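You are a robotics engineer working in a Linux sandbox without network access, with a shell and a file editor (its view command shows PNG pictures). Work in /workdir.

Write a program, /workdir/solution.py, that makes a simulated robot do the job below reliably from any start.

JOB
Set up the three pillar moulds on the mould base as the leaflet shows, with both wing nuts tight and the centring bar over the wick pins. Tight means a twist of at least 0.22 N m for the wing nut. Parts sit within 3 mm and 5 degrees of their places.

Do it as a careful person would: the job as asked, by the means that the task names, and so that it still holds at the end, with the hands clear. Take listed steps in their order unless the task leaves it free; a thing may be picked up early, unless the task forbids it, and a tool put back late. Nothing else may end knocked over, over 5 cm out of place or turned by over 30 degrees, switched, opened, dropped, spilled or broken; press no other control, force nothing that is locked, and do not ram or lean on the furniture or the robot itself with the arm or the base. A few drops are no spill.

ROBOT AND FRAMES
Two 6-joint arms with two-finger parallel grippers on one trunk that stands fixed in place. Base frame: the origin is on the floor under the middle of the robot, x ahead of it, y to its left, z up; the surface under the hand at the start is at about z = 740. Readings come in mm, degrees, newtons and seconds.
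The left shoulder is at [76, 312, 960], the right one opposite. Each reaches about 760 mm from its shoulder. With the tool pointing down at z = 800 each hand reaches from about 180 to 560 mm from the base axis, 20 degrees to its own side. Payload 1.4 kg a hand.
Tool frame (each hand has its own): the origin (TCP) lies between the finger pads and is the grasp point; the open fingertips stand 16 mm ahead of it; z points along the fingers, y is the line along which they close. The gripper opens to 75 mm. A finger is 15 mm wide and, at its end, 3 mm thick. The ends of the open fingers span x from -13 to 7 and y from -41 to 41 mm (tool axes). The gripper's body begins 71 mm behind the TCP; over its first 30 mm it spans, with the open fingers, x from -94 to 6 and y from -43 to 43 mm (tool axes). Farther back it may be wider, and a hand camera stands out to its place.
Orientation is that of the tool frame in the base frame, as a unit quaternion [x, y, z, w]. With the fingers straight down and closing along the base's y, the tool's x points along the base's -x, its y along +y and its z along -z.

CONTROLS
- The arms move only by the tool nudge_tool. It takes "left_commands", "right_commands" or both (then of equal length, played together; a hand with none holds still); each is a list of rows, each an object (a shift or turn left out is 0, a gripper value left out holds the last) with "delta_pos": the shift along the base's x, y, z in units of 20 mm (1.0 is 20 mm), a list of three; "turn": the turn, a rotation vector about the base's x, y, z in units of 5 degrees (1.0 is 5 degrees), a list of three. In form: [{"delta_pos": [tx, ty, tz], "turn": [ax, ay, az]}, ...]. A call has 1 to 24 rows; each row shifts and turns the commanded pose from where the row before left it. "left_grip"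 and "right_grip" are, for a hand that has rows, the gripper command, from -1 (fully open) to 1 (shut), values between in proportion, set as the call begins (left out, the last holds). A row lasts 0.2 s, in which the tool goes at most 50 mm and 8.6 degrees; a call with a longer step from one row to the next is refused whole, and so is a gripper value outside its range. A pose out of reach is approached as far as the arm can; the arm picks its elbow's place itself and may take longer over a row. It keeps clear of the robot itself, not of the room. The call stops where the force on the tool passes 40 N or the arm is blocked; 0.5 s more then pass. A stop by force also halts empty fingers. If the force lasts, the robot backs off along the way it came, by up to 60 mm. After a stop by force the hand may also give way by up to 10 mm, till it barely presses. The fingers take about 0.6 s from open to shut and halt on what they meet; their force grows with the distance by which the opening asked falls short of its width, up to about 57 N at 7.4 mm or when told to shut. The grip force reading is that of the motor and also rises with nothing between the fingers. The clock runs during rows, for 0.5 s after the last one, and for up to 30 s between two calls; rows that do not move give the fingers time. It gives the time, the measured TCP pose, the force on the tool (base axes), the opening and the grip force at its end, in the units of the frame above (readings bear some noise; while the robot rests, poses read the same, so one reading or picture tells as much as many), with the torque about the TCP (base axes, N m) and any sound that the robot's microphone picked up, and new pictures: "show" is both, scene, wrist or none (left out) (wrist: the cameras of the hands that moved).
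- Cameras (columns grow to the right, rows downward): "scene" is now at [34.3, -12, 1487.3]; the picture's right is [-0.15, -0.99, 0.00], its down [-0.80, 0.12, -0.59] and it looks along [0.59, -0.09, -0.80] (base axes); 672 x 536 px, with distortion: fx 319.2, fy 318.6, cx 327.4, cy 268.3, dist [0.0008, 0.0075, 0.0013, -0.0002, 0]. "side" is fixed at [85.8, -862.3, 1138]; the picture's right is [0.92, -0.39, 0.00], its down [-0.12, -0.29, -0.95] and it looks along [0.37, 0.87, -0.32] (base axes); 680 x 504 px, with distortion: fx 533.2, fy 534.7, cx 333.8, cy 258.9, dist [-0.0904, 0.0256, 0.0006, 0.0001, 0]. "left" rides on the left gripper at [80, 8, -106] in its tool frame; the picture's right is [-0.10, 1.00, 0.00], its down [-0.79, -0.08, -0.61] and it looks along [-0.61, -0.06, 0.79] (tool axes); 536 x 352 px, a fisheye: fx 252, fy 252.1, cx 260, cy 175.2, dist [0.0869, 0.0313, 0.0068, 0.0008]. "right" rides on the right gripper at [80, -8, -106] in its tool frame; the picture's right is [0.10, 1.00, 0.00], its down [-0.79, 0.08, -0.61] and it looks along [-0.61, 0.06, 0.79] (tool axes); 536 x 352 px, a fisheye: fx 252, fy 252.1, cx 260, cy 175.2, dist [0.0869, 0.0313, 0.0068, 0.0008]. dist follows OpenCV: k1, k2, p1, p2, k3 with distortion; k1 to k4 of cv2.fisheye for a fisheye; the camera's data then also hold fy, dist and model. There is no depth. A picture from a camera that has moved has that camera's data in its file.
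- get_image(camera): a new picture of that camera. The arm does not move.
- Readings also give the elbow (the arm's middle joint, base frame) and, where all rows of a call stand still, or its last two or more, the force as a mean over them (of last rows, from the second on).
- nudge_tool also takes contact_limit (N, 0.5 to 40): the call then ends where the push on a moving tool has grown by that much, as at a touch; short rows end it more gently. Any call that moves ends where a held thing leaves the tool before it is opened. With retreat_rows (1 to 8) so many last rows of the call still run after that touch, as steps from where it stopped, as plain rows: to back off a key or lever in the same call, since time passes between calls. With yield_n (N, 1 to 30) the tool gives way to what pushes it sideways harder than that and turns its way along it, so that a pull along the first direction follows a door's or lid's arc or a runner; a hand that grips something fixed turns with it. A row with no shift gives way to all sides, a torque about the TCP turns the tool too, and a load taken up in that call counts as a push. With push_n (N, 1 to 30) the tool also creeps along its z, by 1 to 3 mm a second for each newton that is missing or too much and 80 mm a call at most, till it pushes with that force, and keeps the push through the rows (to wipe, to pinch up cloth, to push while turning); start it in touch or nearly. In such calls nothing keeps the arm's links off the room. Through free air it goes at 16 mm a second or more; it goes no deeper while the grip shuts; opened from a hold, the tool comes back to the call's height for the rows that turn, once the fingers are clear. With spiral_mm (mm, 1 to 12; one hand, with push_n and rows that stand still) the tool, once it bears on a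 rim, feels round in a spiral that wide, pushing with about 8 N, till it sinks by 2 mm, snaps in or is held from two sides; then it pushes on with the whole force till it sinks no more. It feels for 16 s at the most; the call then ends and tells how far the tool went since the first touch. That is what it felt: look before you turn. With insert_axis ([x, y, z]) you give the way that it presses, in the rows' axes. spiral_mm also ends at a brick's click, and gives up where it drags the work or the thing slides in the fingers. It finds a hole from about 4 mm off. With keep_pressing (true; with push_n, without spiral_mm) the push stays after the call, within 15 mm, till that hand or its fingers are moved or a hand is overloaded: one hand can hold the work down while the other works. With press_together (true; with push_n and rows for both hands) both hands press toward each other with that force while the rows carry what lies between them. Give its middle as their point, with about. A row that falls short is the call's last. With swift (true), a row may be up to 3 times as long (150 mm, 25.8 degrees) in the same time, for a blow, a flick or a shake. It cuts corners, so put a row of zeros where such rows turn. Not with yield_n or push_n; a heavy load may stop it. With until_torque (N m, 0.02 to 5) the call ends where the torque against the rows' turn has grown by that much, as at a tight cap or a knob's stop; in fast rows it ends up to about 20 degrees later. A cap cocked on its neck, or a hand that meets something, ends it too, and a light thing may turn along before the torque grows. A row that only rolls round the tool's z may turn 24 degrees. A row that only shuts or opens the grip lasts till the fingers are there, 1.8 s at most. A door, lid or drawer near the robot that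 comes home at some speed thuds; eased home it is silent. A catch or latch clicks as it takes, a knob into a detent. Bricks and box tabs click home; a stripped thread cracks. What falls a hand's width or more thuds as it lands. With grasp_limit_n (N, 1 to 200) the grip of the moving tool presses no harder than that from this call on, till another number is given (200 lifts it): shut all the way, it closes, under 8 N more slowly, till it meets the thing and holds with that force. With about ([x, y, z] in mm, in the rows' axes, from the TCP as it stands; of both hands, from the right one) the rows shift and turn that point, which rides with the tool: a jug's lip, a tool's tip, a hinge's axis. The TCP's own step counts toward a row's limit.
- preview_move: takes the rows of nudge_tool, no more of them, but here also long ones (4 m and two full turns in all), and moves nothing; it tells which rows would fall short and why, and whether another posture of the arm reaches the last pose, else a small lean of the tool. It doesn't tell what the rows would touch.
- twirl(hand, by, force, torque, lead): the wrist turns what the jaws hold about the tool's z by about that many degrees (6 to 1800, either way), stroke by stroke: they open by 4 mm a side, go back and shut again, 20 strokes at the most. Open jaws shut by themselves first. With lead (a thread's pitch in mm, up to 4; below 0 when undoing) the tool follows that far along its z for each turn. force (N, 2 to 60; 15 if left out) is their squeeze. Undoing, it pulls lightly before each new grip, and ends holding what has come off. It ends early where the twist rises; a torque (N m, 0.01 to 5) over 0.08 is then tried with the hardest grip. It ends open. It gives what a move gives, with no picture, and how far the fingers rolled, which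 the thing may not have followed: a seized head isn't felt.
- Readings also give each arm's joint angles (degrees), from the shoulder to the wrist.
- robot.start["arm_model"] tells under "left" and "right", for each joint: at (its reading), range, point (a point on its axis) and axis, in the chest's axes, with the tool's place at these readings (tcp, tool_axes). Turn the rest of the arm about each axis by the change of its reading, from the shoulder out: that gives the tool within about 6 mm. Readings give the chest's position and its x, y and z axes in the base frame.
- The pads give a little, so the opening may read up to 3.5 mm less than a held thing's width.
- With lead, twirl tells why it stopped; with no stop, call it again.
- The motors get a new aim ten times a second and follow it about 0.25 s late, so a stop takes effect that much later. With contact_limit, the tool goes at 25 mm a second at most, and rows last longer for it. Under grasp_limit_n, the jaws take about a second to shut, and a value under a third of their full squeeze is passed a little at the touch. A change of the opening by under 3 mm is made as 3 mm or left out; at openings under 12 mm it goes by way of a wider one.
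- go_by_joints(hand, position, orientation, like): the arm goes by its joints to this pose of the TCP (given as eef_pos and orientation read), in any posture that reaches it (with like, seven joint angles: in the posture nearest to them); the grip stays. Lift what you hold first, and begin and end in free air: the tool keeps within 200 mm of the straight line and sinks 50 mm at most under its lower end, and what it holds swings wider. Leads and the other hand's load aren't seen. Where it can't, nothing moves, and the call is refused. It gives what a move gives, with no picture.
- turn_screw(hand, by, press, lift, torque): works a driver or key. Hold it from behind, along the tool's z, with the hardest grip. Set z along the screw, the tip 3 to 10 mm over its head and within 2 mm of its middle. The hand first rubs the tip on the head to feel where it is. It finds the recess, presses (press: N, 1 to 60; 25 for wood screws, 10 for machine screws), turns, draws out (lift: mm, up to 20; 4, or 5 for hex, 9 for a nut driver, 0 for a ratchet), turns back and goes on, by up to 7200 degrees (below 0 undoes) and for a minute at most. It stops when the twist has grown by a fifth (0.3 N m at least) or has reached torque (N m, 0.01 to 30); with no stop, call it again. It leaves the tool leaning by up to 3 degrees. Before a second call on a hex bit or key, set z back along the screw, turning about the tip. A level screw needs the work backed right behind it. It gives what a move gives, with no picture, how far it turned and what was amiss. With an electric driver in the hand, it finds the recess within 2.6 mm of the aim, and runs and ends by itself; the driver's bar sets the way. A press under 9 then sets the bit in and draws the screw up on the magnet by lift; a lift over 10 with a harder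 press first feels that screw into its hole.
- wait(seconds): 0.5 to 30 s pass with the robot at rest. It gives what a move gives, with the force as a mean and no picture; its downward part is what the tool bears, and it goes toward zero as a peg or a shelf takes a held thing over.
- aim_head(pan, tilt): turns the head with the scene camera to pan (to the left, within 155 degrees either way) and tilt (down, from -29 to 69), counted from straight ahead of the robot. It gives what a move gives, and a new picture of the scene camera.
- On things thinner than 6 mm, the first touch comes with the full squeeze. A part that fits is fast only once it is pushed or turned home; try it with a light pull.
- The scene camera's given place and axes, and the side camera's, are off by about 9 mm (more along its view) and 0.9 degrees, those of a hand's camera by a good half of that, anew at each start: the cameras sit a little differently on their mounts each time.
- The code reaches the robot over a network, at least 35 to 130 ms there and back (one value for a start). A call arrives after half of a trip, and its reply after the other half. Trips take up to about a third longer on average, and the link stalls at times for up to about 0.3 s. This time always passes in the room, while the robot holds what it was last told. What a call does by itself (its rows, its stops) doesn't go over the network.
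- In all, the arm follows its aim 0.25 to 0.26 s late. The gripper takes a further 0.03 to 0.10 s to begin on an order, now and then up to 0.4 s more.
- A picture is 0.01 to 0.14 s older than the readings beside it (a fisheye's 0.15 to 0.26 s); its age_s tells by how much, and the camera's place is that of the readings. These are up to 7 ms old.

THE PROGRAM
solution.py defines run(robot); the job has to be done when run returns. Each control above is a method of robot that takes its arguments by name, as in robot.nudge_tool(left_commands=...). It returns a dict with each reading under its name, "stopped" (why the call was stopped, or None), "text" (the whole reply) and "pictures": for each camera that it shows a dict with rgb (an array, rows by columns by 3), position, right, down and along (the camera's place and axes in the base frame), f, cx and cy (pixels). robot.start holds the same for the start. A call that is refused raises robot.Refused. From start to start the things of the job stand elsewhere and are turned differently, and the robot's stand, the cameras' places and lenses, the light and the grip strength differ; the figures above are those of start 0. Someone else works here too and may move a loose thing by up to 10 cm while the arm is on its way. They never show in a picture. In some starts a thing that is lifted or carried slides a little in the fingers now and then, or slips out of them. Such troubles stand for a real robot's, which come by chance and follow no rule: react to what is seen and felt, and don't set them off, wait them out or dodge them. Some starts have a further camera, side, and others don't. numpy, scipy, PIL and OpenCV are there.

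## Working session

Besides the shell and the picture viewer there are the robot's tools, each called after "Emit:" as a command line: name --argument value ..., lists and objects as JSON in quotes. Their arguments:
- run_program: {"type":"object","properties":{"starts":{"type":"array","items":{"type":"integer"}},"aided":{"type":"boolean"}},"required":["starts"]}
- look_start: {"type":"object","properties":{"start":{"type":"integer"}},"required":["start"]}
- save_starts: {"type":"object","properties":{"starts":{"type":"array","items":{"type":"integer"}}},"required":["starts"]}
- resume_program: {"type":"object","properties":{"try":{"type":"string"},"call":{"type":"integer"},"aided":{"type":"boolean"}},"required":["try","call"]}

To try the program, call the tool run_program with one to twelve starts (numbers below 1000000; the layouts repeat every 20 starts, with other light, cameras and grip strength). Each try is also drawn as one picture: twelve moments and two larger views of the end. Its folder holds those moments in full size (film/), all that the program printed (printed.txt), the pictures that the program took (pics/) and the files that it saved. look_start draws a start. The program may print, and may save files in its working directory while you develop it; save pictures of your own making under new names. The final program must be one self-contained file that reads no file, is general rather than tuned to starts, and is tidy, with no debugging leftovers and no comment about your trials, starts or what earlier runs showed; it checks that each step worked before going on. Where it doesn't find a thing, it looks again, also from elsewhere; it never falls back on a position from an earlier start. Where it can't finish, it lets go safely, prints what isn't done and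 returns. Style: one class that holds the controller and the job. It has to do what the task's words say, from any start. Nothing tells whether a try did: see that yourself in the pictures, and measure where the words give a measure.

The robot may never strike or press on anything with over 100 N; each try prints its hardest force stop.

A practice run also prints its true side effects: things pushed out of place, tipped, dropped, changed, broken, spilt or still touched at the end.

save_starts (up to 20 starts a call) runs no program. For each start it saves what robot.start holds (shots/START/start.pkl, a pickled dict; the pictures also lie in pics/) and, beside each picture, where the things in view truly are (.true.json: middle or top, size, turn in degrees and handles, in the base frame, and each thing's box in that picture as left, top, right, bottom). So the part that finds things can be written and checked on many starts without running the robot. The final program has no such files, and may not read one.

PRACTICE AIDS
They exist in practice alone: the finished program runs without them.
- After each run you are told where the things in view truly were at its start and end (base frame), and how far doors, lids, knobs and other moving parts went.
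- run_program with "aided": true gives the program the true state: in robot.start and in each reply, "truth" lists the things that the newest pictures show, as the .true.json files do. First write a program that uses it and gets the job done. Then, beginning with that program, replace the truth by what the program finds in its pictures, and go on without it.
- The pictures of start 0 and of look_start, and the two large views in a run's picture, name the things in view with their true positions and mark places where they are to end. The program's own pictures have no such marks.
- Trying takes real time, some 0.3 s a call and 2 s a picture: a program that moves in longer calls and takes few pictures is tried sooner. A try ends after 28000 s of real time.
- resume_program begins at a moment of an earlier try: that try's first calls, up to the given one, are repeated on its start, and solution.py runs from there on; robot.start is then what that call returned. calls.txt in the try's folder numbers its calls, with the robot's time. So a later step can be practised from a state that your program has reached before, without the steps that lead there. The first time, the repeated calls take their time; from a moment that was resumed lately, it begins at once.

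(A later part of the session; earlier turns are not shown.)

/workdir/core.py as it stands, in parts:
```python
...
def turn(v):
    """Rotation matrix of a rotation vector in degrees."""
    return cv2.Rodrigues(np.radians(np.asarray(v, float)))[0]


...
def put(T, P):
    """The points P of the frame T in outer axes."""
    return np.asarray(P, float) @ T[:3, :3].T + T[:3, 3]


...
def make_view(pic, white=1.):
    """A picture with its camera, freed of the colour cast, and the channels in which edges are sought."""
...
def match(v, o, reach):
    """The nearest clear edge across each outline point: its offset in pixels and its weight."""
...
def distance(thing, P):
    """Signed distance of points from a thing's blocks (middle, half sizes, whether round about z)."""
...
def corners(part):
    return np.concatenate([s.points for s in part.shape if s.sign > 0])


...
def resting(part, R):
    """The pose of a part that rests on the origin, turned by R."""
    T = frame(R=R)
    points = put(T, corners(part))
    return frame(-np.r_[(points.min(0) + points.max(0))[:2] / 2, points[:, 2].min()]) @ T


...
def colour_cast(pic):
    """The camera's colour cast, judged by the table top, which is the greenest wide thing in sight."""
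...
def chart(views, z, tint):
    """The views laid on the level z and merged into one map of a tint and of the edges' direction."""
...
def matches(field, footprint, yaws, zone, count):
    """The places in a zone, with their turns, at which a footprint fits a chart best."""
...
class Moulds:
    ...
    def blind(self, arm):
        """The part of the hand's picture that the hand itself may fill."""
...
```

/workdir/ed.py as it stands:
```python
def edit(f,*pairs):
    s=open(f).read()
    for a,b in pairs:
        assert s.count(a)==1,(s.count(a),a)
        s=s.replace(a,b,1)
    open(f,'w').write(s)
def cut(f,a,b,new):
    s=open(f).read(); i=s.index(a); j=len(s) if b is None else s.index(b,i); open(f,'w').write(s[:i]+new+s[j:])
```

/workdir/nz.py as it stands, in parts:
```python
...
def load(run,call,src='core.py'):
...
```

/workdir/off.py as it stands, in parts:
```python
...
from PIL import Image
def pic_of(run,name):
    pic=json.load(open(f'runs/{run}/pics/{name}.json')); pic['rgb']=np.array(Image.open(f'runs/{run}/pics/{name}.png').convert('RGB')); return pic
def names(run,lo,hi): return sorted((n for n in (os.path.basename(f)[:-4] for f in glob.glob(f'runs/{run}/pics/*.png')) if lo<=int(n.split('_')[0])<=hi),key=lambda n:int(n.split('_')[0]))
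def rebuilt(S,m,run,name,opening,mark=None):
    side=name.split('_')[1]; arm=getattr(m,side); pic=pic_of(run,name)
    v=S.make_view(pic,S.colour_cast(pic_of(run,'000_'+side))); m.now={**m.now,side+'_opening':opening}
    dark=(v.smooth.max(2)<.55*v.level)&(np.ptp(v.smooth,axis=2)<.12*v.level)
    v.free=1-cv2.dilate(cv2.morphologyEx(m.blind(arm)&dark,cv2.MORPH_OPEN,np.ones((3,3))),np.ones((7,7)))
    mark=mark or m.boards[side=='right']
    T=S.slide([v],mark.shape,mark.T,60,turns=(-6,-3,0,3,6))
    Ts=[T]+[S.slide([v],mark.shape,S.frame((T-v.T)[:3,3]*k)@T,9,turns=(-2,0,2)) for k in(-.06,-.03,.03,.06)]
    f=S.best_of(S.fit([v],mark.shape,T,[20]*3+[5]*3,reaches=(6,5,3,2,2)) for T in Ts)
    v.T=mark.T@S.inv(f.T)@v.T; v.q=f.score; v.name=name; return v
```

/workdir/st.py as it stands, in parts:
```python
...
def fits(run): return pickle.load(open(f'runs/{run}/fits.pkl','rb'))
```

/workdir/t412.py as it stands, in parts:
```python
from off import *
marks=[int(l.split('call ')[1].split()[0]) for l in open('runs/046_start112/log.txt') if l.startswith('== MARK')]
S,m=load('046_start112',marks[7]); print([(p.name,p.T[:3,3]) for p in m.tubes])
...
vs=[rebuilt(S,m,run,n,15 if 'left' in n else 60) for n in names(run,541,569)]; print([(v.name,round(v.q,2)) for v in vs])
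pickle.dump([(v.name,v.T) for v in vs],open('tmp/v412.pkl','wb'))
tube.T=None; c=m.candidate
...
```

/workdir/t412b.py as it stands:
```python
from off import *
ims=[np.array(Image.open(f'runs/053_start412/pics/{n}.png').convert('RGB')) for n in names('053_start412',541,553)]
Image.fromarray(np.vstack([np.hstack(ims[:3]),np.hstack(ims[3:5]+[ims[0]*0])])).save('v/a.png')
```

```bash
cd /workdir && cat > sb.py <<'E'
# collects the surveys of logged runs
from off import *
import re
cases=[]
for f in sorted(glob.glob('runs/04[0-9]_start*/log.txt')+glob.glob('runs/051_*/log.txt')+glob.glob('runs/036_*/log.txt')):
    run=f.split('/')[1]
    if not os.path.exists(f'runs/{run}/fits.pkl'): continue
    L=open(f).read().split('\n'); F=pickle.load(open(f'runs/{run}/fits.pkl','rb')); SN={s['n']:s for s in pickle.load(open(f'runs/{run}/snaps.pkl','rb'))}
    mark=None; pend=None
    for l in L:
        if l.startswith('== MARK'): mark=int(l.split('call ')[1].split()[0])
        if l.startswith('>> SURVEY'): pend=l
        g=re.match(r'\s+fit#(\d+) .* pic\[([^\]]*)\]',l)
        if pend and g and g.group(2).count(',')>7 and mark:
            vs=F[int(g.group(1))]['views']
            cases.append(dict(run=run,mark=mark,what=pend,views=[(n,s,T,SN[n]['opening']) for n,s,T in vs],truth=[t for n,_,_ in vs for t in SN[n]['truth'] or []])); pend=None
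pickle.dump(cases,open('tmp/surveys.pkl','wb'))
print(len(cases))
for c in cases:
    tr={t['name']:(t['centre'],t['tilt']) for t in c['truth'] if 'tube' in t['name']}
    ly=[(k[:5],v) for k,v in tr.items() if 20<v[1]<160]
    print(c['run'],c['mark'],len(c['views']),c['what'][10:40],ly)
E
python sb.py; ls runs/046_start112/pics | head -5
```

```text
86
036_start12 97 10 False ['large seal', 'medium s [('mediu', ([665.0, 138.0, 761.0], 90))]
036_start12 415 10 False ['medium tube'] [('mediu', ([729.0, 63.0, 761.0], 90))]
036_start16 100 10 False ['large seal', 'medium s [('small', ([458.0, 410.0, 757.0], 90)), ('large', ([605.0, 313.0, 765.0], 90))]
036_start16 225 10 False ['clamp plate'] [('small', ([458.0, 410.0, 757.0], 90)), ('large', ([605.0, 313.0, 765.0], 90))]
036_start16 225 10 False ['small seal', 'medium t [('small', ([458.0, 410.0, 757.0], 90)), ('large', ([605.0, 313.0, 765.0], 90))]
036_start16 225 15 True ['small seal', 'clamp pla [('small', ([458.0, 410.0, 757.0], 90)), ('large', ([605.0, 313.0, 765.0], 90))]
036_start5 98 10 False ['large seal', 'medium s [('small', ([582.0, 165.0, 777.0], 53))]
036_start5 620 10 False ['clamp plate'] []
036_start7 99 10 False ['large seal', 'medium s [('small', ([279.0, -17.0, 757.0], 90)), ('mediu', ([376.0, 334.0, 761.0], 90))]
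036_start7 274 10 False ['small tube'] [('small', ([279.0, -43.0, 757.0], 90)), ('mediu', ([376.0, 334.0, 761.0], 90))]
036_start9 98 10 False ['large seal', 'medium s [('small', ([578.0, 214.0, 757.0], 90))]
040_start16 98 10 False ['large seal', 'medium s [('small', ([458.0, 410.0, 757.0], 90)), ('large', ([605.0, 313.0, 765.0], 90))]
040_start16 226 10 False ['small seal'] [('small', ([458.0, 410.0, 757.0], 90)), ('large', ([605.0, 313.0, 765.0], 90))]
040_start16 226 15 True ['small seal'] [('small', ([458.0, 410.0, 757.0], 90)), ('large', ([605.0, 313.0, 765.0], 90))]
040_start16 226 15 True ['small seal'] [('small', ([458.0, 410.0, 757.0], 90)), ('large', ([605.0, 313.0, 765.0], 90))]
040_start16 226 15 True ['small seal', 'small tub [('small', ([458.0, 410.0, 757.0], 90)), ('large', ([605.0, 313.0, 765.0], 90))]
040_start17 99 10 False ['large seal', 'medium s [('large', ([351.0, 84.0, 765.0], 90))]
040_start3 98 10 False ['large seal', 'medium s [('mediu', ([553.0, 270.0, 761.0], 90))]
040_start3 489 10 False ['medium tube'] [('mediu', ([553.0, 270.0, 761.0], 90))]
040_start3 489 15 True ['medium tube'] [('mediu', ([553.0, 270.0, 761.0], 90))]
040_start6 101 10 False ['large seal', 'medium s []
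040_start6 328 10 False ['medium wick pin'] [('large', ([162.0, 268.0, 961.0], 52))]
040_start6 328 10 False ['large tube', 'clamp pl [('large', ([159.0, 264.0, 963.0], 50))]
040_start6 328 15 True ['medium wick pin', 'larg [('large', ([159.0, 265.0, 960.0], 49))]
040_start7 98 10 False ['large seal', 'medium s [('small', ([279.0, -17.0, 757.0], 90)), ('mediu', ([376.0, 334.0, 761.0], 90))]
040_start9 99 10 False ['large seal', 'medium s [('small', ([578.0, 214.0, 757.0], 90))]
044_start0 101 10 False ['large seal', 'medium s [('small', ([396.0, 46.0, 757.0], 90)), ('mediu', ([470.0, 360.0, 761.0], 90))]
044_start0 596 10 False ['wing nut'] []
044_start1 97 10 False ['large seal', 'medium s []
044_start11 98 10 False ['large seal', 'medium s [('small', ([647.0, 216.0, 757.0], 90)), ('mediu', ([447.0, 45.0, 761.0], 90))]
044_start15 99 10 False ['large seal', 'medium s [('small', ([591.0, 332.0, 757.0], 90))]
044_start15 479 10 False ['large tube'] [('small', ([591.0, 332.0, 757.0], 90))]
044_start15 608 10 False ['small tube'] [('small', ([592.0, 336.0, 757.0], 90))]
044_start19 101 10 False ['large seal', 'medium s [('small', ([590.0, 264.0, 757.0], 90)), ('mediu', ([588.0, 331.0, 761.0], 90))]
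044_start19 216 10 False ['medium wick pin'] [('small', ([590.0, 264.0, 757.0], 90)), ('mediu', ([588.0, 331.0, 761.0], 90))]
044_start2 98 10 False ['large seal', 'medium s []
044_start2 228 10 False ['small seal'] []
044_start2 228 15 True ['small seal'] []
044_start2 228 15 True ['small seal'] []
044_start2 228 15 True ['small seal'] []
045_start1 97 10 False ['large seal', 'medium s []
045_start13 98 10 False ['large seal', 'medium s [('small', ([551.0, 276.0, 757.0], 90))]
045_start14 97 10 False ['large seal', 'medium s [('mediu', ([601.0, 177.0, 761.0], 90))]
045_start16 99 10 False ['large seal', 'medium s [('small', ([458.0, 410.0, 757.0], 90)), ('large', ([605.0, 313.0, 765.0], 90))]
045_start16 776 10 False ['wing nut'] []
045_start17 97 10 False ['large seal', 'medium s [('large', ([351.0, 84.0, 765.0], 90))]
045_start17 967 10 False ['wing nut'] []
045_start17 967 15 True ['wing nut'] []
045_start17 967 15 True ['wing nut'] []
045_start17 967 15 True ['wing nut'] []
045_start18 99 10 False ['large seal', 'medium s [('mediu', ([419.0, 428.0, 761.0], 90))]
045_start2 98 10 False ['large seal', 'medium s []
045_start2 218 10 False ['small seal'] []
045_start2 825 10 False ['wing nut'] []
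045_start2 825 15 True ['wing nut'] []
045_start2 825 15 True ['wing nut'] []
045_start2 825 15 True ['wing nut'] []
045_start4 102 10 False ['large seal', 'medium s [('small', ([324.0, -6.0, 757.0], 90))]
045_start6 98 10 False ['large seal', 'medium s []
045_start6 493 10 False ['medium tube'] [('mediu', ([-1353.0, -825.0, 21.0], 90))]
045_start6 493 15 True ['medium tube'] [('mediu', ([-1353.0, -825.0, 21.0], 90))]
045_start6 493 15 True ['medium tube'] [('mediu', ([-1353.0, -825.0, 21.0], 90))]
045_start6 493 15 True ['medium tube'] [('mediu', ([-1353.0, -825.0, 21.0], 90))]
045_start8 101 10 False ['large seal', 'medium s []
046_start103 98 10 False ['large seal', 'medium s [('mediu', ([553.0, 270.0, 761.0], 90))]
046_start105 97 10 False ['large seal', 'medium s [('small', ([582.0, 165.0, 777.0], 53))]
046_start107 98 10 False ['large seal', 'medium s [('small', ([279.0, -17.0, 757.0], 90)), ('mediu', ([376.0, 334.0, 761.0], 90))]
046_start110 98 10 False ['large seal', 'medium s [('mediu', ([466.0, 272.0, 761.0], 90)), ('large', ([698.0, 77.0, 765.0], 90))]
046_start111 101 10 False ['large seal', 'medium s [('small', ([647.0, 216.0, 757.0], 90)), ('mediu', ([447.0, 45.0, 761.0], 90))]
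046_start111 101 10 False ['large seal'] [('small', ([647.0, 216.0, 757.0], 90)), ('mediu', ([447.0, 45.0, 761.0], 90))]
046_start112 97 10 False ['large seal', 'medium s [('mediu', ([665.0, 138.0, 761.0], 90))]
046_start112 221 10 False ['large wick pin'] [('mediu', ([665.0, 138.0, 761.0], 90))]
046_start13 98 10 False ['large seal', 'medium s [('small', ([551.0, 276.0, 757.0], 90))]
046_start16 99 10 False ['large seal', 'medium s [('small', ([458.0, 410.0, 757.0], 90)), ('large', ([605.0, 313.0, 765.0], 90))]
046_start17 98 10 False ['large seal', 'medium s [('large', ([351.0, 84.0, 765.0], 90))]
046_start17 227 10 False ['small seal'] [('large', ([351.0, 84.0, 765.0], 90))]
046_start2 99 10 False ['large seal', 'medium s []
046_start6 98 10 False ['large seal', 'medium s []
048_start214 98 10 False ['large seal', 'medium s [('mediu', ([601.0, 177.0, 761.0], 90))]
048_start218 99 10 False ['large seal', 'medium s [('mediu', ([419.0, 428.0, 761.0], 90))]
051_start306 99 10 False ['large seal', 'medium s []
051_start306 228 10 False ['small seal'] []
051_start307 100 10 False ['large seal', 'medium s [('small', ([279.0, -17.0, 757.0], 90)), ('mediu', ([376.0, 334.0, 761.0], 90))]
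051_start307 100 10 False ['large seal'] [('small', ([279.0, -17.0, 757.0], 90)), ('mediu', ([376.0, 334.0, 761.0], 90))]
051_start313 100 10 False ['large seal', 'medium s [('small', ([551.0, 275.0, 757.0], 90))]
051_start317 98 10 False ['large seal', 'medium s [('large', ([351.0, 85.0, 765.0], 90))]
000_left.json
000_left.png
000_right.json
000_right.png
000_scene.json
```

```bash
cd /workdir && cat > sb2.py <<'E'
from off import *
cases=pickle.load(open('tmp/surveys.pkl','rb'))
v412=pickle.load(open('tmp/v412.pkl','rb'))
marks=[int(l.split('call ')[1].split()[0]) for l in open('runs/046_start112/log.txt') if l.startswith('== MARK')]
c0=next(c for c in cases if c['run']=='046_start112')
cases.append(dict(run='046_start112',pics='053_start412',mark=marks[7],what='412',views=[(int(n.split('_')[0]),n.split('_')[1],T,15 if 'left' in n else 60) for n,T in v412],truth=[t for t in c0['truth'] if t['name']!='large tube' and 'seal' not in t['name'].split()[-1]]))
def setup(c,src='core.py'):
    S,m=load(c['run'],c['mark'],src); run=c.get('pics',c['run']); vs=[]
    cast={s:S.colour_cast(pic_of(run,'000_'+s)) for s in('left','right')}
    for n,side,T,o in c['views']:
        arm=getattr(m,side); v=S.make_view(pic_of(run,f'{n:03d}_{side}'),cast[side]); m.now={**m.now,side+'_opening':o}
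        dark=(v.smooth.max(2)<.55*v.level)&(np.ptp(v.smooth,axis=2)<.12*v.level)
        v.free=1-cv2.dilate(cv2.morphologyEx(m.blind(arm)&dark,cv2.MORPH_OPEN,np.ones((3,3))),np.ones((7,7))); v.T=T; vs.append(v)
    return S,m,vs
def truth(c,name):
    L=[t for t in c['truth'] if t['name'].replace('mould ','')==name]; return L[-1] if L else None
E
cat > sb3.py <<'E'
from sb2 import *
import time
def variants(S):
    old=S.tint_map
    def tm(v,t):
        if t not in('s1','s2','s3'): return old(v,t)
        r,g,b=np.moveaxis(v.smooth,2,0); total=r+g+b+.15*v.level
        grey=old(v,'grey'); dark=(.9-g/v.level)/.25
        neutral=2.5-abs(r-b)/total/.03
        if t=='s1': return np.maximum(grey,np.minimum(dark,neutral))
        if t=='s2': return np.minimum(np.maximum(grey,dark),np.minimum(neutral,(g/v.level-.12)/.12))
        if t=='s3': return np.maximum(grey*1.5,np.minimum(dark,4-abs(r-b)/total/.03))
    S.tint_map=tm
for c in cases:
    if c['run'][:3]<'044' and c['run'] not in('036_start12','036_start9','040_start3','040_start9'): continue
    if 'True' in c['what'] and c['run'][:3]>'040': continue
    if not any(80<t['tilt']<100 and 'tube' in t['name'] for t in c['truth']): continue
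    try: S,m,vs=setup(c)
    except Exception as e: print(c['run'],'skip',e); continue
    variants(S)
    zone=np.min([S.norm(S.GROUND-b.T[:2,3],axis=2) for b in m.boards],0)<350
    for tube in m.tubes:
        t=truth(c,tube.name)
        if not t or not 80<t['tilt']<100 or tube.seated or t['centre'][2]<700: continue
        z=zone.copy()
        for k in m.things:
            if k.T is not None and k is not tube: z&=S.distance(k,np.insert(S.GROUND,2,S.BOARD+10,axis=2))>0
        _,h,_,yaws=tube.looks[1]; fp=S.put(S.resting(tube,S.turn(S.X*90)),S.corners(tube))[:,:2]; out=[]
        for tint in 'grey','s1','s2','s3':
            P=S.matches(S.chart(vs,S.TABLE+4+h,tint),fp,yaws,z,60)
            d=[np.linalg.norm(T[:2,3]-t['centre'][:2]) for _,T in P]; i=next((i for i,x in enumerate(d) if x<20),None)
            out.append(f'{tint} --' if i is None else f'{tint} #{i} {P[i][0]:.2f} d{d[i]:.0f} (top {max(p[0] for p,x in zip(P,d) if x>40):.2f})')
        print(c.get('pics',c['run']),c['mark'],tube.name[:3],t['centre'][:2],' | '.join(out),flush=True)
E
timeout 570 python sb3.py
```

```text
036_start12 skip 'slots'
036_start12 skip 'slots'
036_start9 skip 'slots'
040_start3 skip [Errno 2] No such file or directory: 'runs/040_start3/pics/000_left.json'
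040_start3 skip [Errno 2] No such file or directory: 'runs/040_start3/pics/000_left.json'
040_start3 skip [Errno 2] No such file or directory: 'runs/040_start3/pics/000_left.json'
040_start9 skip [Errno 2] No such file or directory: 'runs/040_start9/pics/000_left.json'
044_start0 skip [Errno 2] No such file or directory: 'runs/044_start0/pics/104_left.json'Traceback (most recent call last):
  File "/workdir/sb3.py", line 17, in <module>
    if not any(80<t['tilt']<100 and 'tube' in t['name'] for t in c['truth']): continue
           ~~~^^^^^^^^^^^^^^^^^^^^^^^^^^^^^^^^^^^^^^^^^^^^^^^^^^^^^^^^^^^^^^
  File "/workdir/sb3.py", line 17, in <genexpr>
    if not any(80<t['tilt']<100 and 'tube' in t['name'] for t in c['truth']): continue
                  ~^^^^^^^^
KeyError: 'tilt'
```

```bash
cd /workdir && for r in runs/04[4-9]_* runs/05[0-3]_*; do echo -n "${r#runs/}:$(ls $r/pics/*.png 2>/dev/null| wc -l)/$(ls $r/pics/*.json 2>/dev/null| wc -l) "; done; echo; ls runs/044_start0/pics | head -20; ls runs/046_start112/pics | sort -n | sed -n 60,90p | tr '\n' ' '
```

```text
044_start0:193/193 044_start1:387/387 044_start11:226/226 044_start15:226/226 044_start19:218/218 044_start2:120/120 045_start1:177/177 045_start13:86/86 045_start14:172/172 045_start16:214/214 045_start17:223/223 045_start18:197/197 045_start2:220/220 045_start4:196/196 045_start6:163/163 045_start8:176/176 046_start103:196/196 046_start105:186/186 046_start107:177/177 046_start109:45/45 046_start110:187/187 046_start111:213/213 046_start112:210/210 046_start13:179/179 046_start16:187/187 046_start17:214/214 046_start2:187/187 046_start6:213/213 047_start200:197/197 047_start201:186/186 047_start203:196/196 047_start204:192/192 047_start208:195/195 047_start209:209/209 047_start214:243/243 047_start215:208/208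 047_start218:233/233 047_start219:214/214 048_start214:196/196 048_start218:195/195 049_start214:26/26 050_start302:191/191 050_start305:179/179 050_start306:217/217 050_start307:229/229 050_start310:196/196 050_start311:206/206 050_start312:208/208 050_start313:180/180 050_start316:194/194 050_start317:209/209 051_start306:207/207 051_start307:228/228 051_start313:184/184 051_start317:210/210 052_start17:4/4 053_start400:181/181 053_start403:109/109 053_start406:211/211 053_start407:191/191 053_start409:204/204 053_start412:191/191 053_start413:183/183 053_start414:155/155 053_start417:208/208 053_start419:214/214 
000_left.json
000_left.png
000_right.json
000_right.png
000_scene.json
000_scene.png
000_side.json
000_side.png
005_scene.json
005_scene.png
009_left.json
009_left.png
013_left.json
013_left.png
016_left.json
016_left.png
020_left.json
020_left.png
023_left.json
023_left.png
100_right.png 104_right.json 104_right.png 108_right.json 108_right.png 111_right.json 111_right.png 115_right.json 115_right.png 118_right.json 118_right.png 124_left.json 124_left.png 128_left.json 128_left.png 131_left.json 131_left.png 134_left.json 134_left.png 138_left.json 138_left.png 142_right.json 142_right.png 146_right.json 146_right.png 149_right.json 149_right.png 152_right.json 152_right.png 156_right.json 156_right.png 
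```

```bash
cd /workdir && python - <<'E'
from ed import edit
edit('sb2.py',("    for n,side,T,o in c['views']:\n","    order=[x for x in names(run,1,9999) if 'scene' not in x]; nums=pickle.load(open(f'runs/{c[\"run\"]}/picnums.pkl','rb'))\n    for n,side,T,o in c['views']:\n        name=f'{n:03d}_{side}' if 'pics' in c else order[nums.index(n)]; assert name.endswith(side)\n"),("pic_of(run,f'{n:03d}_{side}')","pic_of(run,name)"))
edit('sb3.py',("80<t['tilt']<100 and 'tube' in t['name']","'tube' in t['name'] and 80<t['tilt']<100"),("    if c['run'][:3]<'044' and c['run'] not in('036_start12','036_start9','040_start3','040_start9'): continue","    if c['run'][:3]<'044': continue"))
E
timeout 570 python sb3.py
```

```text
044_start0 101 med [470.0, 360.0] grey #0 1.26 d2 (top 1.04) | s1 #0 1.23 d3 (top 1.07) | s2 #0 1.23 d3 (top 1.07) | s3 #0 1.23 d3 (top 1.07)
044_start0 101 sma [396.0, 46.0] grey #4 1.16 d7 (top 1.43) | s1 #5 1.16 d7 (top 1.33) | s2 #5 1.16 d7 (top 1.33) | s3 #5 1.19 d7 (top 1.32)
044_start11 98 med [447.0, 45.0] grey #0 1.11 d6 (top 1.06) | s1 #2 1.11 d13 (top 1.21) | s2 #2 1.11 d13 (top 1.21) | s3 #1 1.13 d13 (top 1.22)
044_start11 98 sma [647.0, 216.0] grey #1 1.26 d5 (top 1.31) | s1 #0 1.34 d5 (top 1.31) | s2 #0 1.35 d5 (top 1.31) | s3 #0 1.35 d5 (top 1.35)
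044_start15 99 sma [591.0, 332.0] grey #0 1.29 d11 (top 0.93) | s1 #0 1.47 d13 (top 1.00) | s2 #0 1.47 d13 (top 1.00) | s3 #0 1.50 d13 (top 0.99)
044_start15 479 sma [591.0, 332.0] grey #2 1.18 d11 (top 1.22) | s1 #0 1.28 d13 (top 1.20) | s2 #0 1.28 d13 (top 1.20) | s3 #0 1.34 d13 (top 1.31)
044_start15 608 sma [592.0, 336.0] grey #0 1.30 d12 (top 1.18) | s1 #0 1.49 d14 (top 1.17) | s2 #0 1.48 d15 (top 1.17) | s3 #0 1.51 d14 (top 1.23)
044_start19 101 med [588.0, 331.0] grey #0 1.17 d12 (top 1.00) | s1 #0 1.17 d12 (top 1.12) | s2 #0 1.17 d12 (top 1.12) | s3 #0 1.22 d12 (top 1.11)
044_start19 101 sma [590.0, 264.0] grey #0 1.18 d8 (top 1.16) | s1 #0 1.15 d8 (top 1.13) | s2 #0 1.15 d8 (top 1.13) | s3 #0 1.21 d8 (top 1.17)
044_start19 216 med [588.0, 331.0] grey #0 1.11 d6 (top 0.97) | s1 #0 1.15 d6 (top 0.97) | s2 #0 1.15 d6 (top 0.97) | s3 #0 1.20 d6 (top 0.97)
044_start19 216 sma [590.0, 264.0] grey #1 1.13 d7 (top 1.36) | s1 #1 1.16 d7 (top 1.31) | s2 #1 1.16 d7 (top 1.31) | s3 #1 1.22 d7 (top 1.30)
045_start13 98 sma [551.0, 276.0] grey #0 1.23 d6 (top 1.13) | s1 #0 1.25 d5 (top 1.15) | s2 #0 1.25 d6 (top 1.15) | s3 #0 1.28 d5 (top 1.11)
045_start14 97 med [601.0, 177.0] grey #1 1.09 d17 (top 1.09) | s1 #0 1.21 d3 (top 1.08) | s2 #0 1.21 d3 (top 1.08) | s3 #0 1.23 d3 (top 1.10)
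045_start16 99 lar [605.0, 313.0] grey #3 1.15 d13 (top 1.38) | s1 #2 1.20 d13 (top 1.37) | s2 #2 1.20 d13 (top 1.37) | s3 #1 1.21 d13 (top 1.39)
045_start16 99 sma [458.0, 410.0] grey #2 1.23 d2 (top 1.47) | s1 #2 1.25 d3 (top 1.39) | s2 #2 1.26 d3 (top 1.39) | s3 #2 1.25 d3 (top 1.43)
045_start17 97 lar [351.0, 84.0] grey #7 0.98 d13 (top 1.34) | s1 #8 0.99 d20 (top 1.33) | s2 #8 0.99 d20 (top 1.33) | s3 #6 1.05 d20 (top 1.35)
045_start18 99 med [419.0, 428.0] grey #1 1.02 d15 (top 1.02) | s1 #0 1.11 d16 (top 1.06) | s2 #0 1.11 d16 (top 1.06) | s3 #0 1.11 d16 (top 1.04)
045_start4 102 sma [324.0, -6.0] grey #2 1.16 d4 (top 1.33) | s1 #2 1.15 d14 (top 1.30) | s2 #2 1.15 d14 (top 1.30) | s3 #2 1.21 d4 (top 1.37)
046_start103 98 med [553.0, 270.0] grey #0 1.25 d12 (top 1.04) | s1 #0 1.26 d10 (top 1.08) | s2 #0 1.26 d10 (top 1.08) | s3 #0 1.27 d10 (top 1.09)
046_start107 98 med [376.0, 334.0] grey #0 1.09 d4 (top 1.06) | s1 #0 1.12 d4 (top 1.05) | s2 #0 1.12 d4 (top 1.05) | s3 #0 1.13 d4 (top 1.08)
046_start107 98 sma [279.0, -17.0] grey #0 1.23 d11 (top 1.19) | s1 #0 1.29 d11 (top 1.16) | s2 #0 1.29 d11 (top 1.16) | s3 #0 1.30 d11 (top 1.16)
046_start110 98 lar [698.0, 77.0] grey #7 0.93 d6 (top 1.40) | s1 #6 1.03 d6 (top 1.40) | s2 #7 1.03 d6 (top 1.40) | s3 #3 1.11 d6 (top 1.41)
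046_start110 98 med [466.0, 272.0] grey #3 0.99 d13 (top 1.03) | s1 #0 1.10 d16 (top 1.03) | s2 #0 1.10 d16 (top 1.03) | s3 #0 1.18 d16 (top 1.10)
046_start111 101 med [447.0, 45.0] grey #0 1.09 d3 (top 1.03) | s1 #0 1.09 d16 (top 1.03) | s2 #0 1.09 d16 (top 1.03) | s3 #0 1.10 d3 (top 1.08)
046_start111 101 sma [647.0, 216.0] grey #4 0.98 d8 (top 1.24) | s1 #2 1.22 d6 (top 1.25) | s2 #2 1.22 d6 (top 1.25) | s3 #2 1.27 d6 (top 1.35)
046_start111 101 med [447.0, 45.0] grey #0 1.10 d5 (top 1.03) | s1 #0 1.07 d16 (top 1.03) | s2 #0 1.07 d16 (top 1.03) | s3 #0 1.11 d5 (top 1.08)
046_start111 101 sma [647.0, 216.0] grey #3 0.97 d8 (top 1.26) | s1 #2 1.20 d6 (top 1.26) | s2 #2 1.20 d6 (top 1.26) | s3 #3 1.26 d6 (top 1.36)
046_start112 97 med [665.0, 138.0] grey #10 0.89 d12 (top 1.01) | s1 #0 1.13 d11 (top 1.01) | s2 #0 1.13 d12 (top 1.01) | s3 #0 1.18 d12 (top 1.06)
046_start112 221 med [665.0, 138.0] grey #2 1.04 d12 (top 1.23) | s1 #2 1.20 d12 (top 1.22) | s2 #2 1.21 d12 (top 1.22) | s3 #0 1.26 d12 (top 1.26)
046_start13 98 sma [551.0, 276.0] grey #0 1.23 d5 (top 1.13) | s1 #0 1.26 d5 (top 1.16) | s2 #0 1.26 d5 (top 1.17) | s3 #0 1.30 d5 (top 1.12)
046_start16 99 lar [605.0, 313.0] grey #9 0.95 d11 (top 1.38) | s1 #10 0.96 d11 (top 1.37) | s2 #10 0.96 d11 (top 1.37) | s3 #9 0.97 d11 (top 1.39)
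046_start16 99 sma [458.0, 410.0] grey #1 1.30 d4 (top 1.47) | s1 #1 1.33 d6 (top 1.38) | s2 #1 1.32 d6 (top 1.38) | s3 #1 1.33 d6 (top 1.43)
046_start17 98 lar [351.0, 84.0] grey #7 0.95 d15 (top 1.38) | s1 #8 0.98 d20 (top 1.38) | s2 #8 0.98 d20 (top 1.38) | s3 #7 1.05 d20 (top 1.41)
046_start17 227 lar [351.0, 84.0] grey #0 0.99 d18 (top 0.80) | s1 #0 1.04 d18 (top 0.91) | s2 #0 1.04 d18 (top 0.91) | s3 #0 1.10 d18 (top 0.92)
048_start214 98 med [601.0, 177.0] grey #1 1.07 d5 (top 1.01) | s1 #0 1.23 d5 (top 1.02) | s2 #0 1.23 d5 (top 1.01) | s3 #0 1.25 d3 (top 1.08)
048_start218 99 med [419.0, 428.0] grey #0 1.12 d9 (top 1.11) | s1 #0 1.18 d9 (top 1.11) | s2 #0 1.18 d9 (top 1.11) | s3 #0 1.20 d8 (top 1.15)
051_start307 100 med [376.0, 334.0] grey #0 1.06 d10 (top 1.02) | s1 #0 1.17 d10 (top 1.01) | s2 #0 1.17 d10 (top 1.00) | s3 #0 1.25 d10 (top 1.07)
051_start307 100 sma [279.0, -17.0] grey #1 1.11 d9 (top 1.13) | s1 #0 1.14 d9 (top 1.13) | s2 #0 1.14 d9 (top 1.13) | s3 #0 1.22 d9 (top 1.21)
051_start307 100 med [376.0, 334.0] grey #0 1.02 d8 (top 1.01) | s1 #0 1.16 d8 (top 1.01) | s2 #0 1.16 d8 (top 1.01) | s3 #0 1.25 d8 (top 1.09)
051_start307 100 sma [279.0, -17.0] grey #1 1.11 d9 (top 1.13) | s1 #1 1.14 d9 (top 1.15) | s2 #1 1.14 d9 (top 1.15) | s3 #1 1.21 d9 (top 1.24)
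051_start313 100 sma [551.0, 275.0] grey #3 1.25 d9 (top 1.45) | s1 #3 1.30 d9 (top 1.40) | s2 #3 1.30 d9 (top 1.40) | s3 #1 1.32 d9 (top 1.39)
051_start317 98 lar [351.0, 85.0] grey #6 1.06 d14 (top 1.38) | s1 #6 1.07 d10 (top 1.38) | s2 #6 1.07 d10 (top 1.38) | s3 #5 1.09 d10 (top 1.40)
053_start412 505 med [665.0, 138.0] grey #7 0.74 d14 (top 0.97) | s1 #0 1.02 d14 (top 0.97) | s2 #0 1.02 d14 (top 0.97) | s3 #0 1.05 d14 (top 1.03)
```

```bash
cd /workdir && cat > ts4.py <<'E'
import glob,re,numpy as np
R={}
for d in sorted(glob.glob('runs/04[4-9]_start*/log.txt')+glob.glob('runs/051_*/log.txt')):
    L=open(d).read().split('\n'); run=d[5:-8]
    for i,l in enumerate(L):
        g=re.match(r'>> INSPECT (.*?) (\(\[.*|None.*)',l)
        if g:
            name=g.group(1); j=i-1; fs=[]
            while not L[j].startswith('>>') and j>0:
                h=re.match(r'\s+fit#\d+ (.*) pic\[(\d+), (\d+)\] score (\S+) seen (\S+)',L[j]); j-=1
                if h and h.group(1)==name: fs.append((float(h.group(4)),float(h.group(5))))
            fs=fs[::-1]
            if fs: R.setdefault(name.split()[-1],[]).append((max(fs[-1][0],max(f[0] for f in fs[:4])),fs[-1][1],run,l[11:]))
for k,v in R.items():
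    s=np.array([x[0] for x in v]); print(k,len(v),np.percentile(s,[0,2,5,10,50]).round(2))
    for x in sorted(v)[:7]: print('    ',x)
E
python ts4.py
```

```text
seal 136 [0.02 0.07 0.6  0.74 0.85]
     (0.02, 452.0, '051_start307', 'large seal None ([328.0, 81.0, 755.0], 91.0, 0)')
     (0.05, 314.0, '045_start2', 'small seal None ([651.0, -46.0, 746.0], 39.0, 0)')
     (0.07, 338.0, '046_start17', 'small seal None ([397.0, 306.0, 755.0], -65.0, 0)')
     (0.07, 346.0, '051_start306', 'small seal None ([359.0, 85.0, 746.0], -41.0, 0)')
     (0.07, 447.0, '046_start111', 'large seal None ([430.0, 203.0, 755.0], -111.0, 0)')
     (0.1, 286.0, '044_start2', 'small seal None ([554.0, -153.0, 818.0], -72.0, 31)')
     (0.46, 450.0, '051_start307', 'large seal ([283.0, 151.0, 755.0], 0, 0) ([328.0, 81.0, 755.0], 91.0, 0)')
pin 93 [0.67 0.68 0.71 0.73 0.8 ]
     (0.67, 305.0, '044_start19', 'medium wick pin ([501.0, 306.0, 814.0], 0, 1) ([500.0, 305.0, 814.0], -90.0, 2)')
     (0.67, 358.0, '045_start4', 'small wick pin ([503.0, 103.0, 814.0], 7, 1) ([509.0, 91.0, 814.0], -88.0, 1)')
     (0.68, 410.0, '046_start103', 'medium wick pin ([623.0, 112.0, 814.0], 3, 2) ([612.0, 109.0, 814.0], -86.0, 1)')
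     (0.69, 344.0, '046_start105', 'large wick pin ([507.0, 272.0, 814.0], -1, 1) ([507.0, 268.0, 814.0], -91.0, 1)')
     (0.71, 273.0, '046_start6', 'medium wick pin ([602.0, 222.0, 814.0], 9, 2) ([609.0, 220.0, 814.0], -82.0, 1)')
     (0.71, 377.0, '048_start214', 'large wick pin ([508.0, 85.0, 814.0], 0, 1) ([500.0, 85.0, 814.0], -90.0, 1)')
     (0.71, 481.0, '046_start103', 'large wick pin ([618.0, 184.0, 814.0], 16, 1) ([607.0, 179.0, 814.0], -86.0, 1)')
tube 118 [0.19 0.36 0.47 0.54 0.62]
     (0.19, 835.0, '044_start15', 'large tube None ([471.0, 82.0, 789.0], -95.0, 0)')
     (0.26, 571.0, '045_start6', 'medium tube None ([-1353.0, -825.0, 21.0], 73.0, 90)')
     (0.35, 551.0, '046_start105', 'small tube ([582.0, 171.0, 780.0], 92, 49) ([582.0, 165.0, 777.0], 180.0, 53)')
     (0.39, 461.0, '051_start307', 'small tube ([310.0, -24.0, 780.0], 59, 0) ([309.0, -23.0, 780.0], -53.0, 180)')
     (0.47, 713.0, '045_start4', 'small tube ([360.0, -15.0, 780.0], -153, 0) ([361.0, -21.0, 780.0], -16.0, 180)')
     (0.47, 842.0, '045_start14', 'medium tube ([604.0, 178.0, 760.0], 92, 91) ([601.0, 177.0, 761.0], 94.0, 90)')
     (0.47, 906.0, '044_start19', 'large tube ([277.0, 438.0, 784.0], -9, 8) ([278.0, 433.0, 784.0], 54.0, 12)')
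plate 31 [0.65 0.69 0.72 0.73 0.79]
     (0.65, 2844.0, '051_start307', 'clamp plate ([361.0, -424.0, 761.0], 0, 0) ([360.0, -421.0, 761.0], 0.0, 0)')
     (0.71, 2858.0, '046_start2', 'clamp plate ([454.0, -415.0, 761.0], 0, 0) ([463.0, -415.0, 761.0], 1.0, 0)')
     (0.72, 2542.0, '046_start16', 'clamp plate ([410.0, -322.0, 761.0], 0, 0) ([410.0, -321.0, 761.0], 0.0, 0)')
     (0.73, 3140.0, '046_start112', 'clamp plate ([463.0, -470.0, 761.0], 0, 0) ([460.0, -471.0, 761.0], 0.0, 0)')
     (0.74, 2621.0, '044_start15', 'clamp plate ([453.0, -421.0, 761.0], 0, 0) ([460.0, -421.0, 761.0], 0.0, 0)')
     (0.74, 2830.0, '046_start105', 'clamp plate ([412.0, -371.0, 762.0], 0, 0) ([410.0, -371.0, 761.0], 0.0, 0)')
     (0.74, 2919.0, '044_start19', 'clamp plate ([406.0, -266.0, 761.0], 1, 0) ([405.0, -267.0, 761.0], 1.0, 0)')
nut 181 [0.09 0.44 0.56 0.6  0.73]
     (0.09, 226.0, '045_start17', 'wing nut None ([383.0, -72.0, 859.0], 136.0, 0)')
     (0.27, 269.0, '048_start218', 'wing nut ([448.0, -186.0, 751.0], -156, 63) ([442.0, -174.0, 748.0], -81.0, 91)')
     (0.32, 247.0, '045_start16', 'wing nut ([458.0, -177.0, 757.0], -126, 117) ([466.0, -168.0, 746.0], -50.0, 116)')
     (0.42, 261.0, '048_start218', 'wing nut ([447.0, -183.0, 753.0], -146, 66) ([442.0, -174.0, 748.0], -81.0, 91)')
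     (0.45, 98.0, '046_start103', 'wing nut ([595.0, -368.0, 759.0], -120, 0) ([571.0, -370.0, 759.0], 59.0, 0)')
     (0.45, 255.0, '045_start8', 'wing nut ([400.0, -363.0, 755.0], -116, 116) ([396.0, -361.0, 755.0], -115.0, 116)')
     (0.51, 270.0, '046_start2', 'wing nut ([530.0, -349.0, 755.0], -96, 116) ([538.0, -348.0, 755.0], -99.0, 116)')
bar 60 [0.19 0.42 0.5  0.52 0.72]
     (0.19, 1327.0, '045_start18', 'centring bar ([416.0, -474.0, 754.0], 38, 8) ([420.0, -482.0, 746.0], -153.0, 0)')
     (0.42, 1207.0, '044_start1', 'centring bar ([386.0, -87.0, 854.0], -26, 7) ([388.0, -89.0, 857.0], 153.0, 90)')
     (0.44, 1466.0, '045_start18', 'centring bar ([384.0, -449.0, 751.0], 54, 5) ([420.0, -482.0, 746.0], -153.0, 0)')
     (0.5, 1178.0, '044_start1', 'centring bar ([383.0, -94.0, 871.0], -30, 10) ([386.0, -93.0, 871.0], 150.0, 35)')
     (0.51, 1407.0, '044_start1', 'centring bar ([379.0, -556.0, 746.0], 11, 0) ([334.0, -563.0, 746.0], -168.0, 0)')
     (0.51, 1443.0, '044_start1', 'centring bar ([386.0, -556.0, 746.0], 11, 0) ([329.0, -566.0, 746.0], -169.0, 0)')
     (0.52, 1421.0, '044_start1', 'centring bar ([385.0, -555.0, 746.0], 11, 0) ([336.0, -564.0, 746.0], -168.0, 0)')
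```

```bash
cd /workdir && sed -n 478,545p runs/053_start414/calls.txt | cut -c1-200; cat runs/053_start414/printed.txt; grep -n "PLAN.*tube\|SETBACK" runs/045_start14/log.txt runs/048_start214/log.txt | cut -c1-220
```

```text
478 772.6 s nudge_tool
479 773.8 s nudge_tool
480 775.0 s nudge_tool
481 776.9 s nudge_tool
482 779.1 s nudge_tool
483 781.3 s nudge_tool
484 782.5 s wait
485 783.6 s wait
486 784.7 s wait
487 789.7 s nudge_tool
488 790.8 s wait
489 790.9 s get_image
490 793.7 s nudge_tool
491 794.8 s wait
492 794.8 s get_image
493 797.5 s nudge_tool
494 798.6 s wait
495 798.6 s get_image
496 801.7 s nudge_tool
497 802.7 s wait
498 802.8 s get_image
499 805.0 s nudge_tool
500 806.1 s wait
501 806.2 s get_image
502 809.8 s nudge_tool
503 815.3 s nudge_tool
504 816.4 s wait
505 816.4 s get_image
506 819.5 s nudge_tool
507 820.6 s wait
508 820.6 s get_image
509 822.7 s nudge_tool
510 823.8 s wait
511 823.8 s get_image
512 827.5 s nudge_tool
513 828.5 s wait
514 828.6 s get_image
515 831.6 s nudge_tool
516 832.7 s wait
517 832.8 s get_image
518 840.4 s nudge_tool
519 845.4 s nudge_tool
520 846.5 s wait
521 846.5 s get_image
522 848.8 s nudge_tool
523 849.8 s wait
524 849.9 s get_image
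525 852.8 s nudge_tool
526 853.8 s wait
527 853.9 s get_image
528 857.0 s nudge_tool
529 858.0 s wait
530 858.1 s get_image
531 861.1 s nudge_tool
532 862.2 s wait
533 862.3 s get_image
534 866.0 s nudge_tool
535 871.5 s nudge_tool
536 873.0 s nudge_tool
537 874.1 s wait
538 874.2 s get_image
539 877.0 s nudge_tool
540 878.1 s wait
541 878.2 s get_image
542 881.0 s nudge_tool
543 882.1 s wait
544 882.1 s get_image
545 884.2 s nudge_tool
medium tube: it slipped out of the fingers
Cannot go on: the medium tube is nowhere to be seen
Not done: medium tube not in place, small tube not in place, clamp plate not in place, wing nut not in place, wing nut not in place, centring bar not in place, wing nut not tight, wing nut not tight
runs/045_start14/log.txt:858:>> PLAN large tube right cost 3.8 final True grasp 7 [413.6 158.  748.8] [ 450.5 -143.   763.4] tilts 36 36 0
runs/045_start14/log.txt:988:>> PLAN medium tube left cost 11.2 final False grasp 0 [644.4 179.2 759.3] [427.  233.1 749. ] tilts 41 48 0
runs/045_start14/log.txt:1078:>> PLAN medium tube left cost 2.9 final True grasp 7 [429.7 222.3 748.7] [ 398.7 -112.6  763.4] tilts 35 36 0
runs/045_start14/log.txt:1167:>> PLAN small tube left cost 2.2 final True grasp 6 [468.8  64.  748.1] [347.  -82.3 763.4] tilts 23 24 0
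runs/048_start214/log.txt:853:>> PLAN large tube right cost 3.8 final True grasp 7 [414.4 157.4 749.1] [ 451.6 -143.7  763.2] tilts 36 36 0
runs/048_start214/log.txt:986:>> PLAN medium tube left cost 10.9 final False grasp 0 [648.7 179.  759.8] [453.8 209.6 749. ] tilts 42 48 0
runs/048_start214/log.txt:1075:>> PLAN medium tube left cost 2.9 final True grasp 7 [455.4 192.9 748.9] [ 399.9 -113.4  763.2] tilts 36 36 0
runs/048_start214/log.txt:1165:>> PLAN small tube left cost 2.3 final True grasp 6 [473.5  62.1 749.1] [348.1 -83.  763.2] tilts 24 24 0
runs/048_start214/log.txt:2489:>> SETBACK centring bar it does not sit in its place call 1294
```

```bash
cd /workdir && sed -n 455,490p runs/053_start414/calls.txt | tr '\n' ';'; echo; ls runs/053_start414/pics/*.png | sed 's/.*\///' | sort -n | awk -F_ '$1>490 && $1<560' | tr '\n' ' '; sed -n 986,1030p runs/048_start214/log.txt | grep -v fit# | cut -c1-200; cat pw.py; ls runs/053_start414/film
```

```text
455 737.5 s nudge_tool;456 738.8 s nudge_tool;457 740.0 s nudge_tool;458 741.2 s nudge_tool;459 742.2 s wait;460 742.3 s get_image;461 743.4 s nudge_tool;462 745.4 s nudge_tool;463 746.4 s wait;464 746.5 s get_image;465 750.8 s nudge_tool;466 754.6 s nudge_tool;467 755.7 s wait;468 755.8 s get_image;469 759.2 s nudge_tool;470 760.2 s wait;471 760.3 s get_image;472 763.6 s nudge_tool;473 767.0 s nudge_tool;474 768.0 s wait;475 768.1 s get_image;476 769.9 s nudge_tool;477 771.3 s nudge_tool;478 772.6 s nudge_tool;479 773.8 s nudge_tool;480 775.0 s nudge_tool;481 776.9 s nudge_tool;482 779.1 s nudge_tool;483 781.3 s nudge_tool;484 782.5 s wait;485 783.6 s wait;486 784.7 s wait;487 789.7 s nudge_tool;488 790.8 s wait;489 790.9 s get_image;490 793.7 s nudge_tool;
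496_right.png 507_right.png 512_right.png 516_left.png 519_left.png 523_left.png 538_left.png 541_left.png 544_left.png 547_left.png 550_left.png 554_right.png 557_right.png >> PLAN medium tube left cost 10.9 final False grasp 0 [648.7 179.  759.8] [453.8 209.6 749. ] tilts 42 48 0
483 798.8 nudge l n1 {'left_grip': -0.52, 'grasp_limit_n': 200} [592.5 197.7 837.8] F[ 0.2 -0.7  0.1] o56.8 
484 800.8 nudge l n7  [584.3 199.2 822.1] F[-1.9  0.6 -1.5] o56.8 
485 804.5 nudge l n16  [543.7 175.5 786.5] F[0.3 0.1 0.2] o56.8 
486 805.6 wait r n0 {'seconds': 0.5} [ 114.2 -397.1  992.4] F[-0.2  0.2 -1. ] o61.3 
488 807.5 nudge l n5  [553.9 176.4 767.2] F[-1.6  0.1  0.7] o56.8 
489 808.9 nudge l n4  [564.2 176.7 758.3] F[-1.5  1.8  0.9] o56.8 
490 810.3 nudge l n4  [572.2 178.5 753.2] F[-1.9  0.   0.7] o56.8 
# pw.py run cols size picnum... (file numbers; a-b for ranges)
import sys,glob,os,cv2,numpy as np
run=sys.argv[1]; num=lambda f:int(os.path.basename(f).split('_')[0])
fs=sorted(glob.glob(f'runs/{run}/pics/*.png'),key=num); cols,size=int(sys.argv[2]),int(sys.argv[3]); ims=[]
for a in sys.argv[4:]:
    lo,hi=(map(int,a.split('-')) if '-' in a else (int(a),int(a)))
    for f in fs:
        if lo<=num(f)<=hi:
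            im=cv2.resize(cv2.imread(f),(size,int(size*352/536)),interpolation=cv2.INTER_CUBIC); cv2.putText(im,os.path.basename(f)[:-4],(5,18),0,.6,(0,255,255),1); ims.append(im)
while len(ims)%cols: ims.append(ims[0]*0)
cv2.imwrite('v/a.png',np.vstack([np.hstack(ims[i:i+cols]) for i in range(0,len(ims),cols)]))
00_0s.png
01_35s.png
02_77s.png
03_120s.png
04_173s.png
05_268s.png
06_372s.png
07_514s.png
08_709s.png
09_832s.png
10_997s.png
11_1150s.png
```

```bash
cd /workdir && python pw.py 053_start414 3 536 516-544; sed -n 986,1078p runs/048_start214/log.txt | grep -v fit# | cut -c1-170
```

```text
>> PLAN medium tube left cost 10.9 final False grasp 0 [648.7 179.  759.8] [453.8 209.6 749. ] tilts 42 48 0
483 798.8 nudge l n1 {'left_grip': -0.52, 'grasp_limit_n': 200} [592.5 197.7 837.8] F[ 0.2 -0.7  0.1] o56.8 
484 800.8 nudge l n7  [584.3 199.2 822.1] F[-1.9  0.6 -1.5] o56.8 
485 804.5 nudge l n16  [543.7 175.5 786.5] F[0.3 0.1 0.2] o56.8 
486 805.6 wait r n0 {'seconds': 0.5} [ 114.2 -397.1  992.4] F[-0.2  0.2 -1. ] o61.3 
488 807.5 nudge l n5  [553.9 176.4 767.2] F[-1.6  0.1  0.7] o56.8 
489 808.9 nudge l n4  [564.2 176.7 758.3] F[-1.5  1.8  0.9] o56.8 
490 810.3 nudge l n4  [572.2 178.5 753.2] F[-1.9  0.   0.7] o56.8 
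491 811.5 nudge l n3  [572.  177.5 753.1] F[ 0.8 -0.1  0.3] o56.8 
492 812.6 nudge l n3  [569.3 179.3 752.1] F[ 2.1 -0.9 -1. ] o56.8 
493 814.6 nudge l n1 {'left_grip': 1.0, 'grasp_limit_n': 15} [569.5 178.8 752.5] F[-1.6  0.2 -0.2] o40.9 
494 816.8 nudge l n8  [565.1 179.3 777.1] F[-0.7  0.  -1.7] o40.6 
495 822.2 nudge l n24  [452.8 213.4 853.6] F[ 1.1 -0.8 -0.8] o40.6 
496 823.0 nudge l n1  [452.8 213.3 853.4] F[-0.6 -0.5  0.1] o40.6 
497 824.0 wait r n0 {'seconds': 0.5} [ 114.1 -397.   992.3] F[0.  0.3 0.4] o61.3 
>> HOLD [0. 0. 0. 0. 0. 0.] ([454.0, 209.0, 818.0], 89, 2) ([445.0, 192.0, 818.0], -136.0, 179)
499 826.4 nudge l n8  [453.3 214.  834.3] F[-0.9 -0.7 -0.1] o40.6 
500 827.8 nudge l n4  [456.1 214.9 830.3] F[-0.1  0.1  0.6] o40.6 
501 829.1 nudge l n4  [453.7 215.3 825.5] F[-0.9  0.6 -0.3] o40.6 
502 830.5 nudge l n4  [453.3 214.  823.9] F[ 0.3 -0.2 -1.7] o40.6 
503 831.9 nudge l n4  [454.1 212.9 823.3] F[-1.3  0.3  1.4] o40.6 
504 833.3 nudge l n4  [454.6 212.9 823.3] F[-2.2  0.2  3.6] o40.6 
>> lower [ 1.2 -1.8 -1.6 -0.8 -0.1  0.2] [-2.2, 0.2, 3.6]
505 834.4 nudge l n3  [454.6 213.5 823.9] F[ 0.6  0.2 -0.9] o40.6 
506 835.4 nudge l n1 {'left_grip': -0.3866666666666667, 'grasp_limit_n': 200} [454.1 212.9 822.4] F[ 1.2  0.8 -0.6] o51.5 
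507 837.4 nudge l n7  [453.7 246.2 853.6] F[-0.2 -0.5 -0.7] o51.5 
508 842.4 nudge l n22  [447.1 211.7 872.4] F[ 0.2 -0.6  0.3] o51.5 
509 843.5 wait r n0 {'seconds': 0.5} [ 114.1 -397.   992.3] F[-0.3 -0.1 -0.5] o61.3 
511 847.0 nudge l n14  [417.5 257.7 839.5] F[ 1.3 -0.2  1.7] o51.5 
512 848.2 wait r n0 {'seconds': 0.5} [ 114.1 -396.9  992.3] F[ 0.4  0.5 -0.1] o61.3 
>> INSPECT medium tube ([456.0, 193.0, 789.0], 89, 1) ([446.0, 192.0, 789.0], -135.0, 180)
>> PLAN medium tube left cost 2.9 final True grasp 7 [455.4 192.9 748.9] [ 399.9 -113.4  763.2] tilts 36 36 0
514 850.0 nudge l n1 {'left_grip': -0.52, 'grasp_limit_n': 200} [416.8 257.3 838.6] F[0.4 0.1 0.8] o56.6 
515 854.0 nudge l n17  [421.6 188.7 846.4] F[-0.1 -0.4  0.5] o56.6 
516 855.0 wait r n0 {'seconds': 0.5} [ 114.1 -396.9  992.3] F[-0.2 -0.5 -0.1] o61.3 
```

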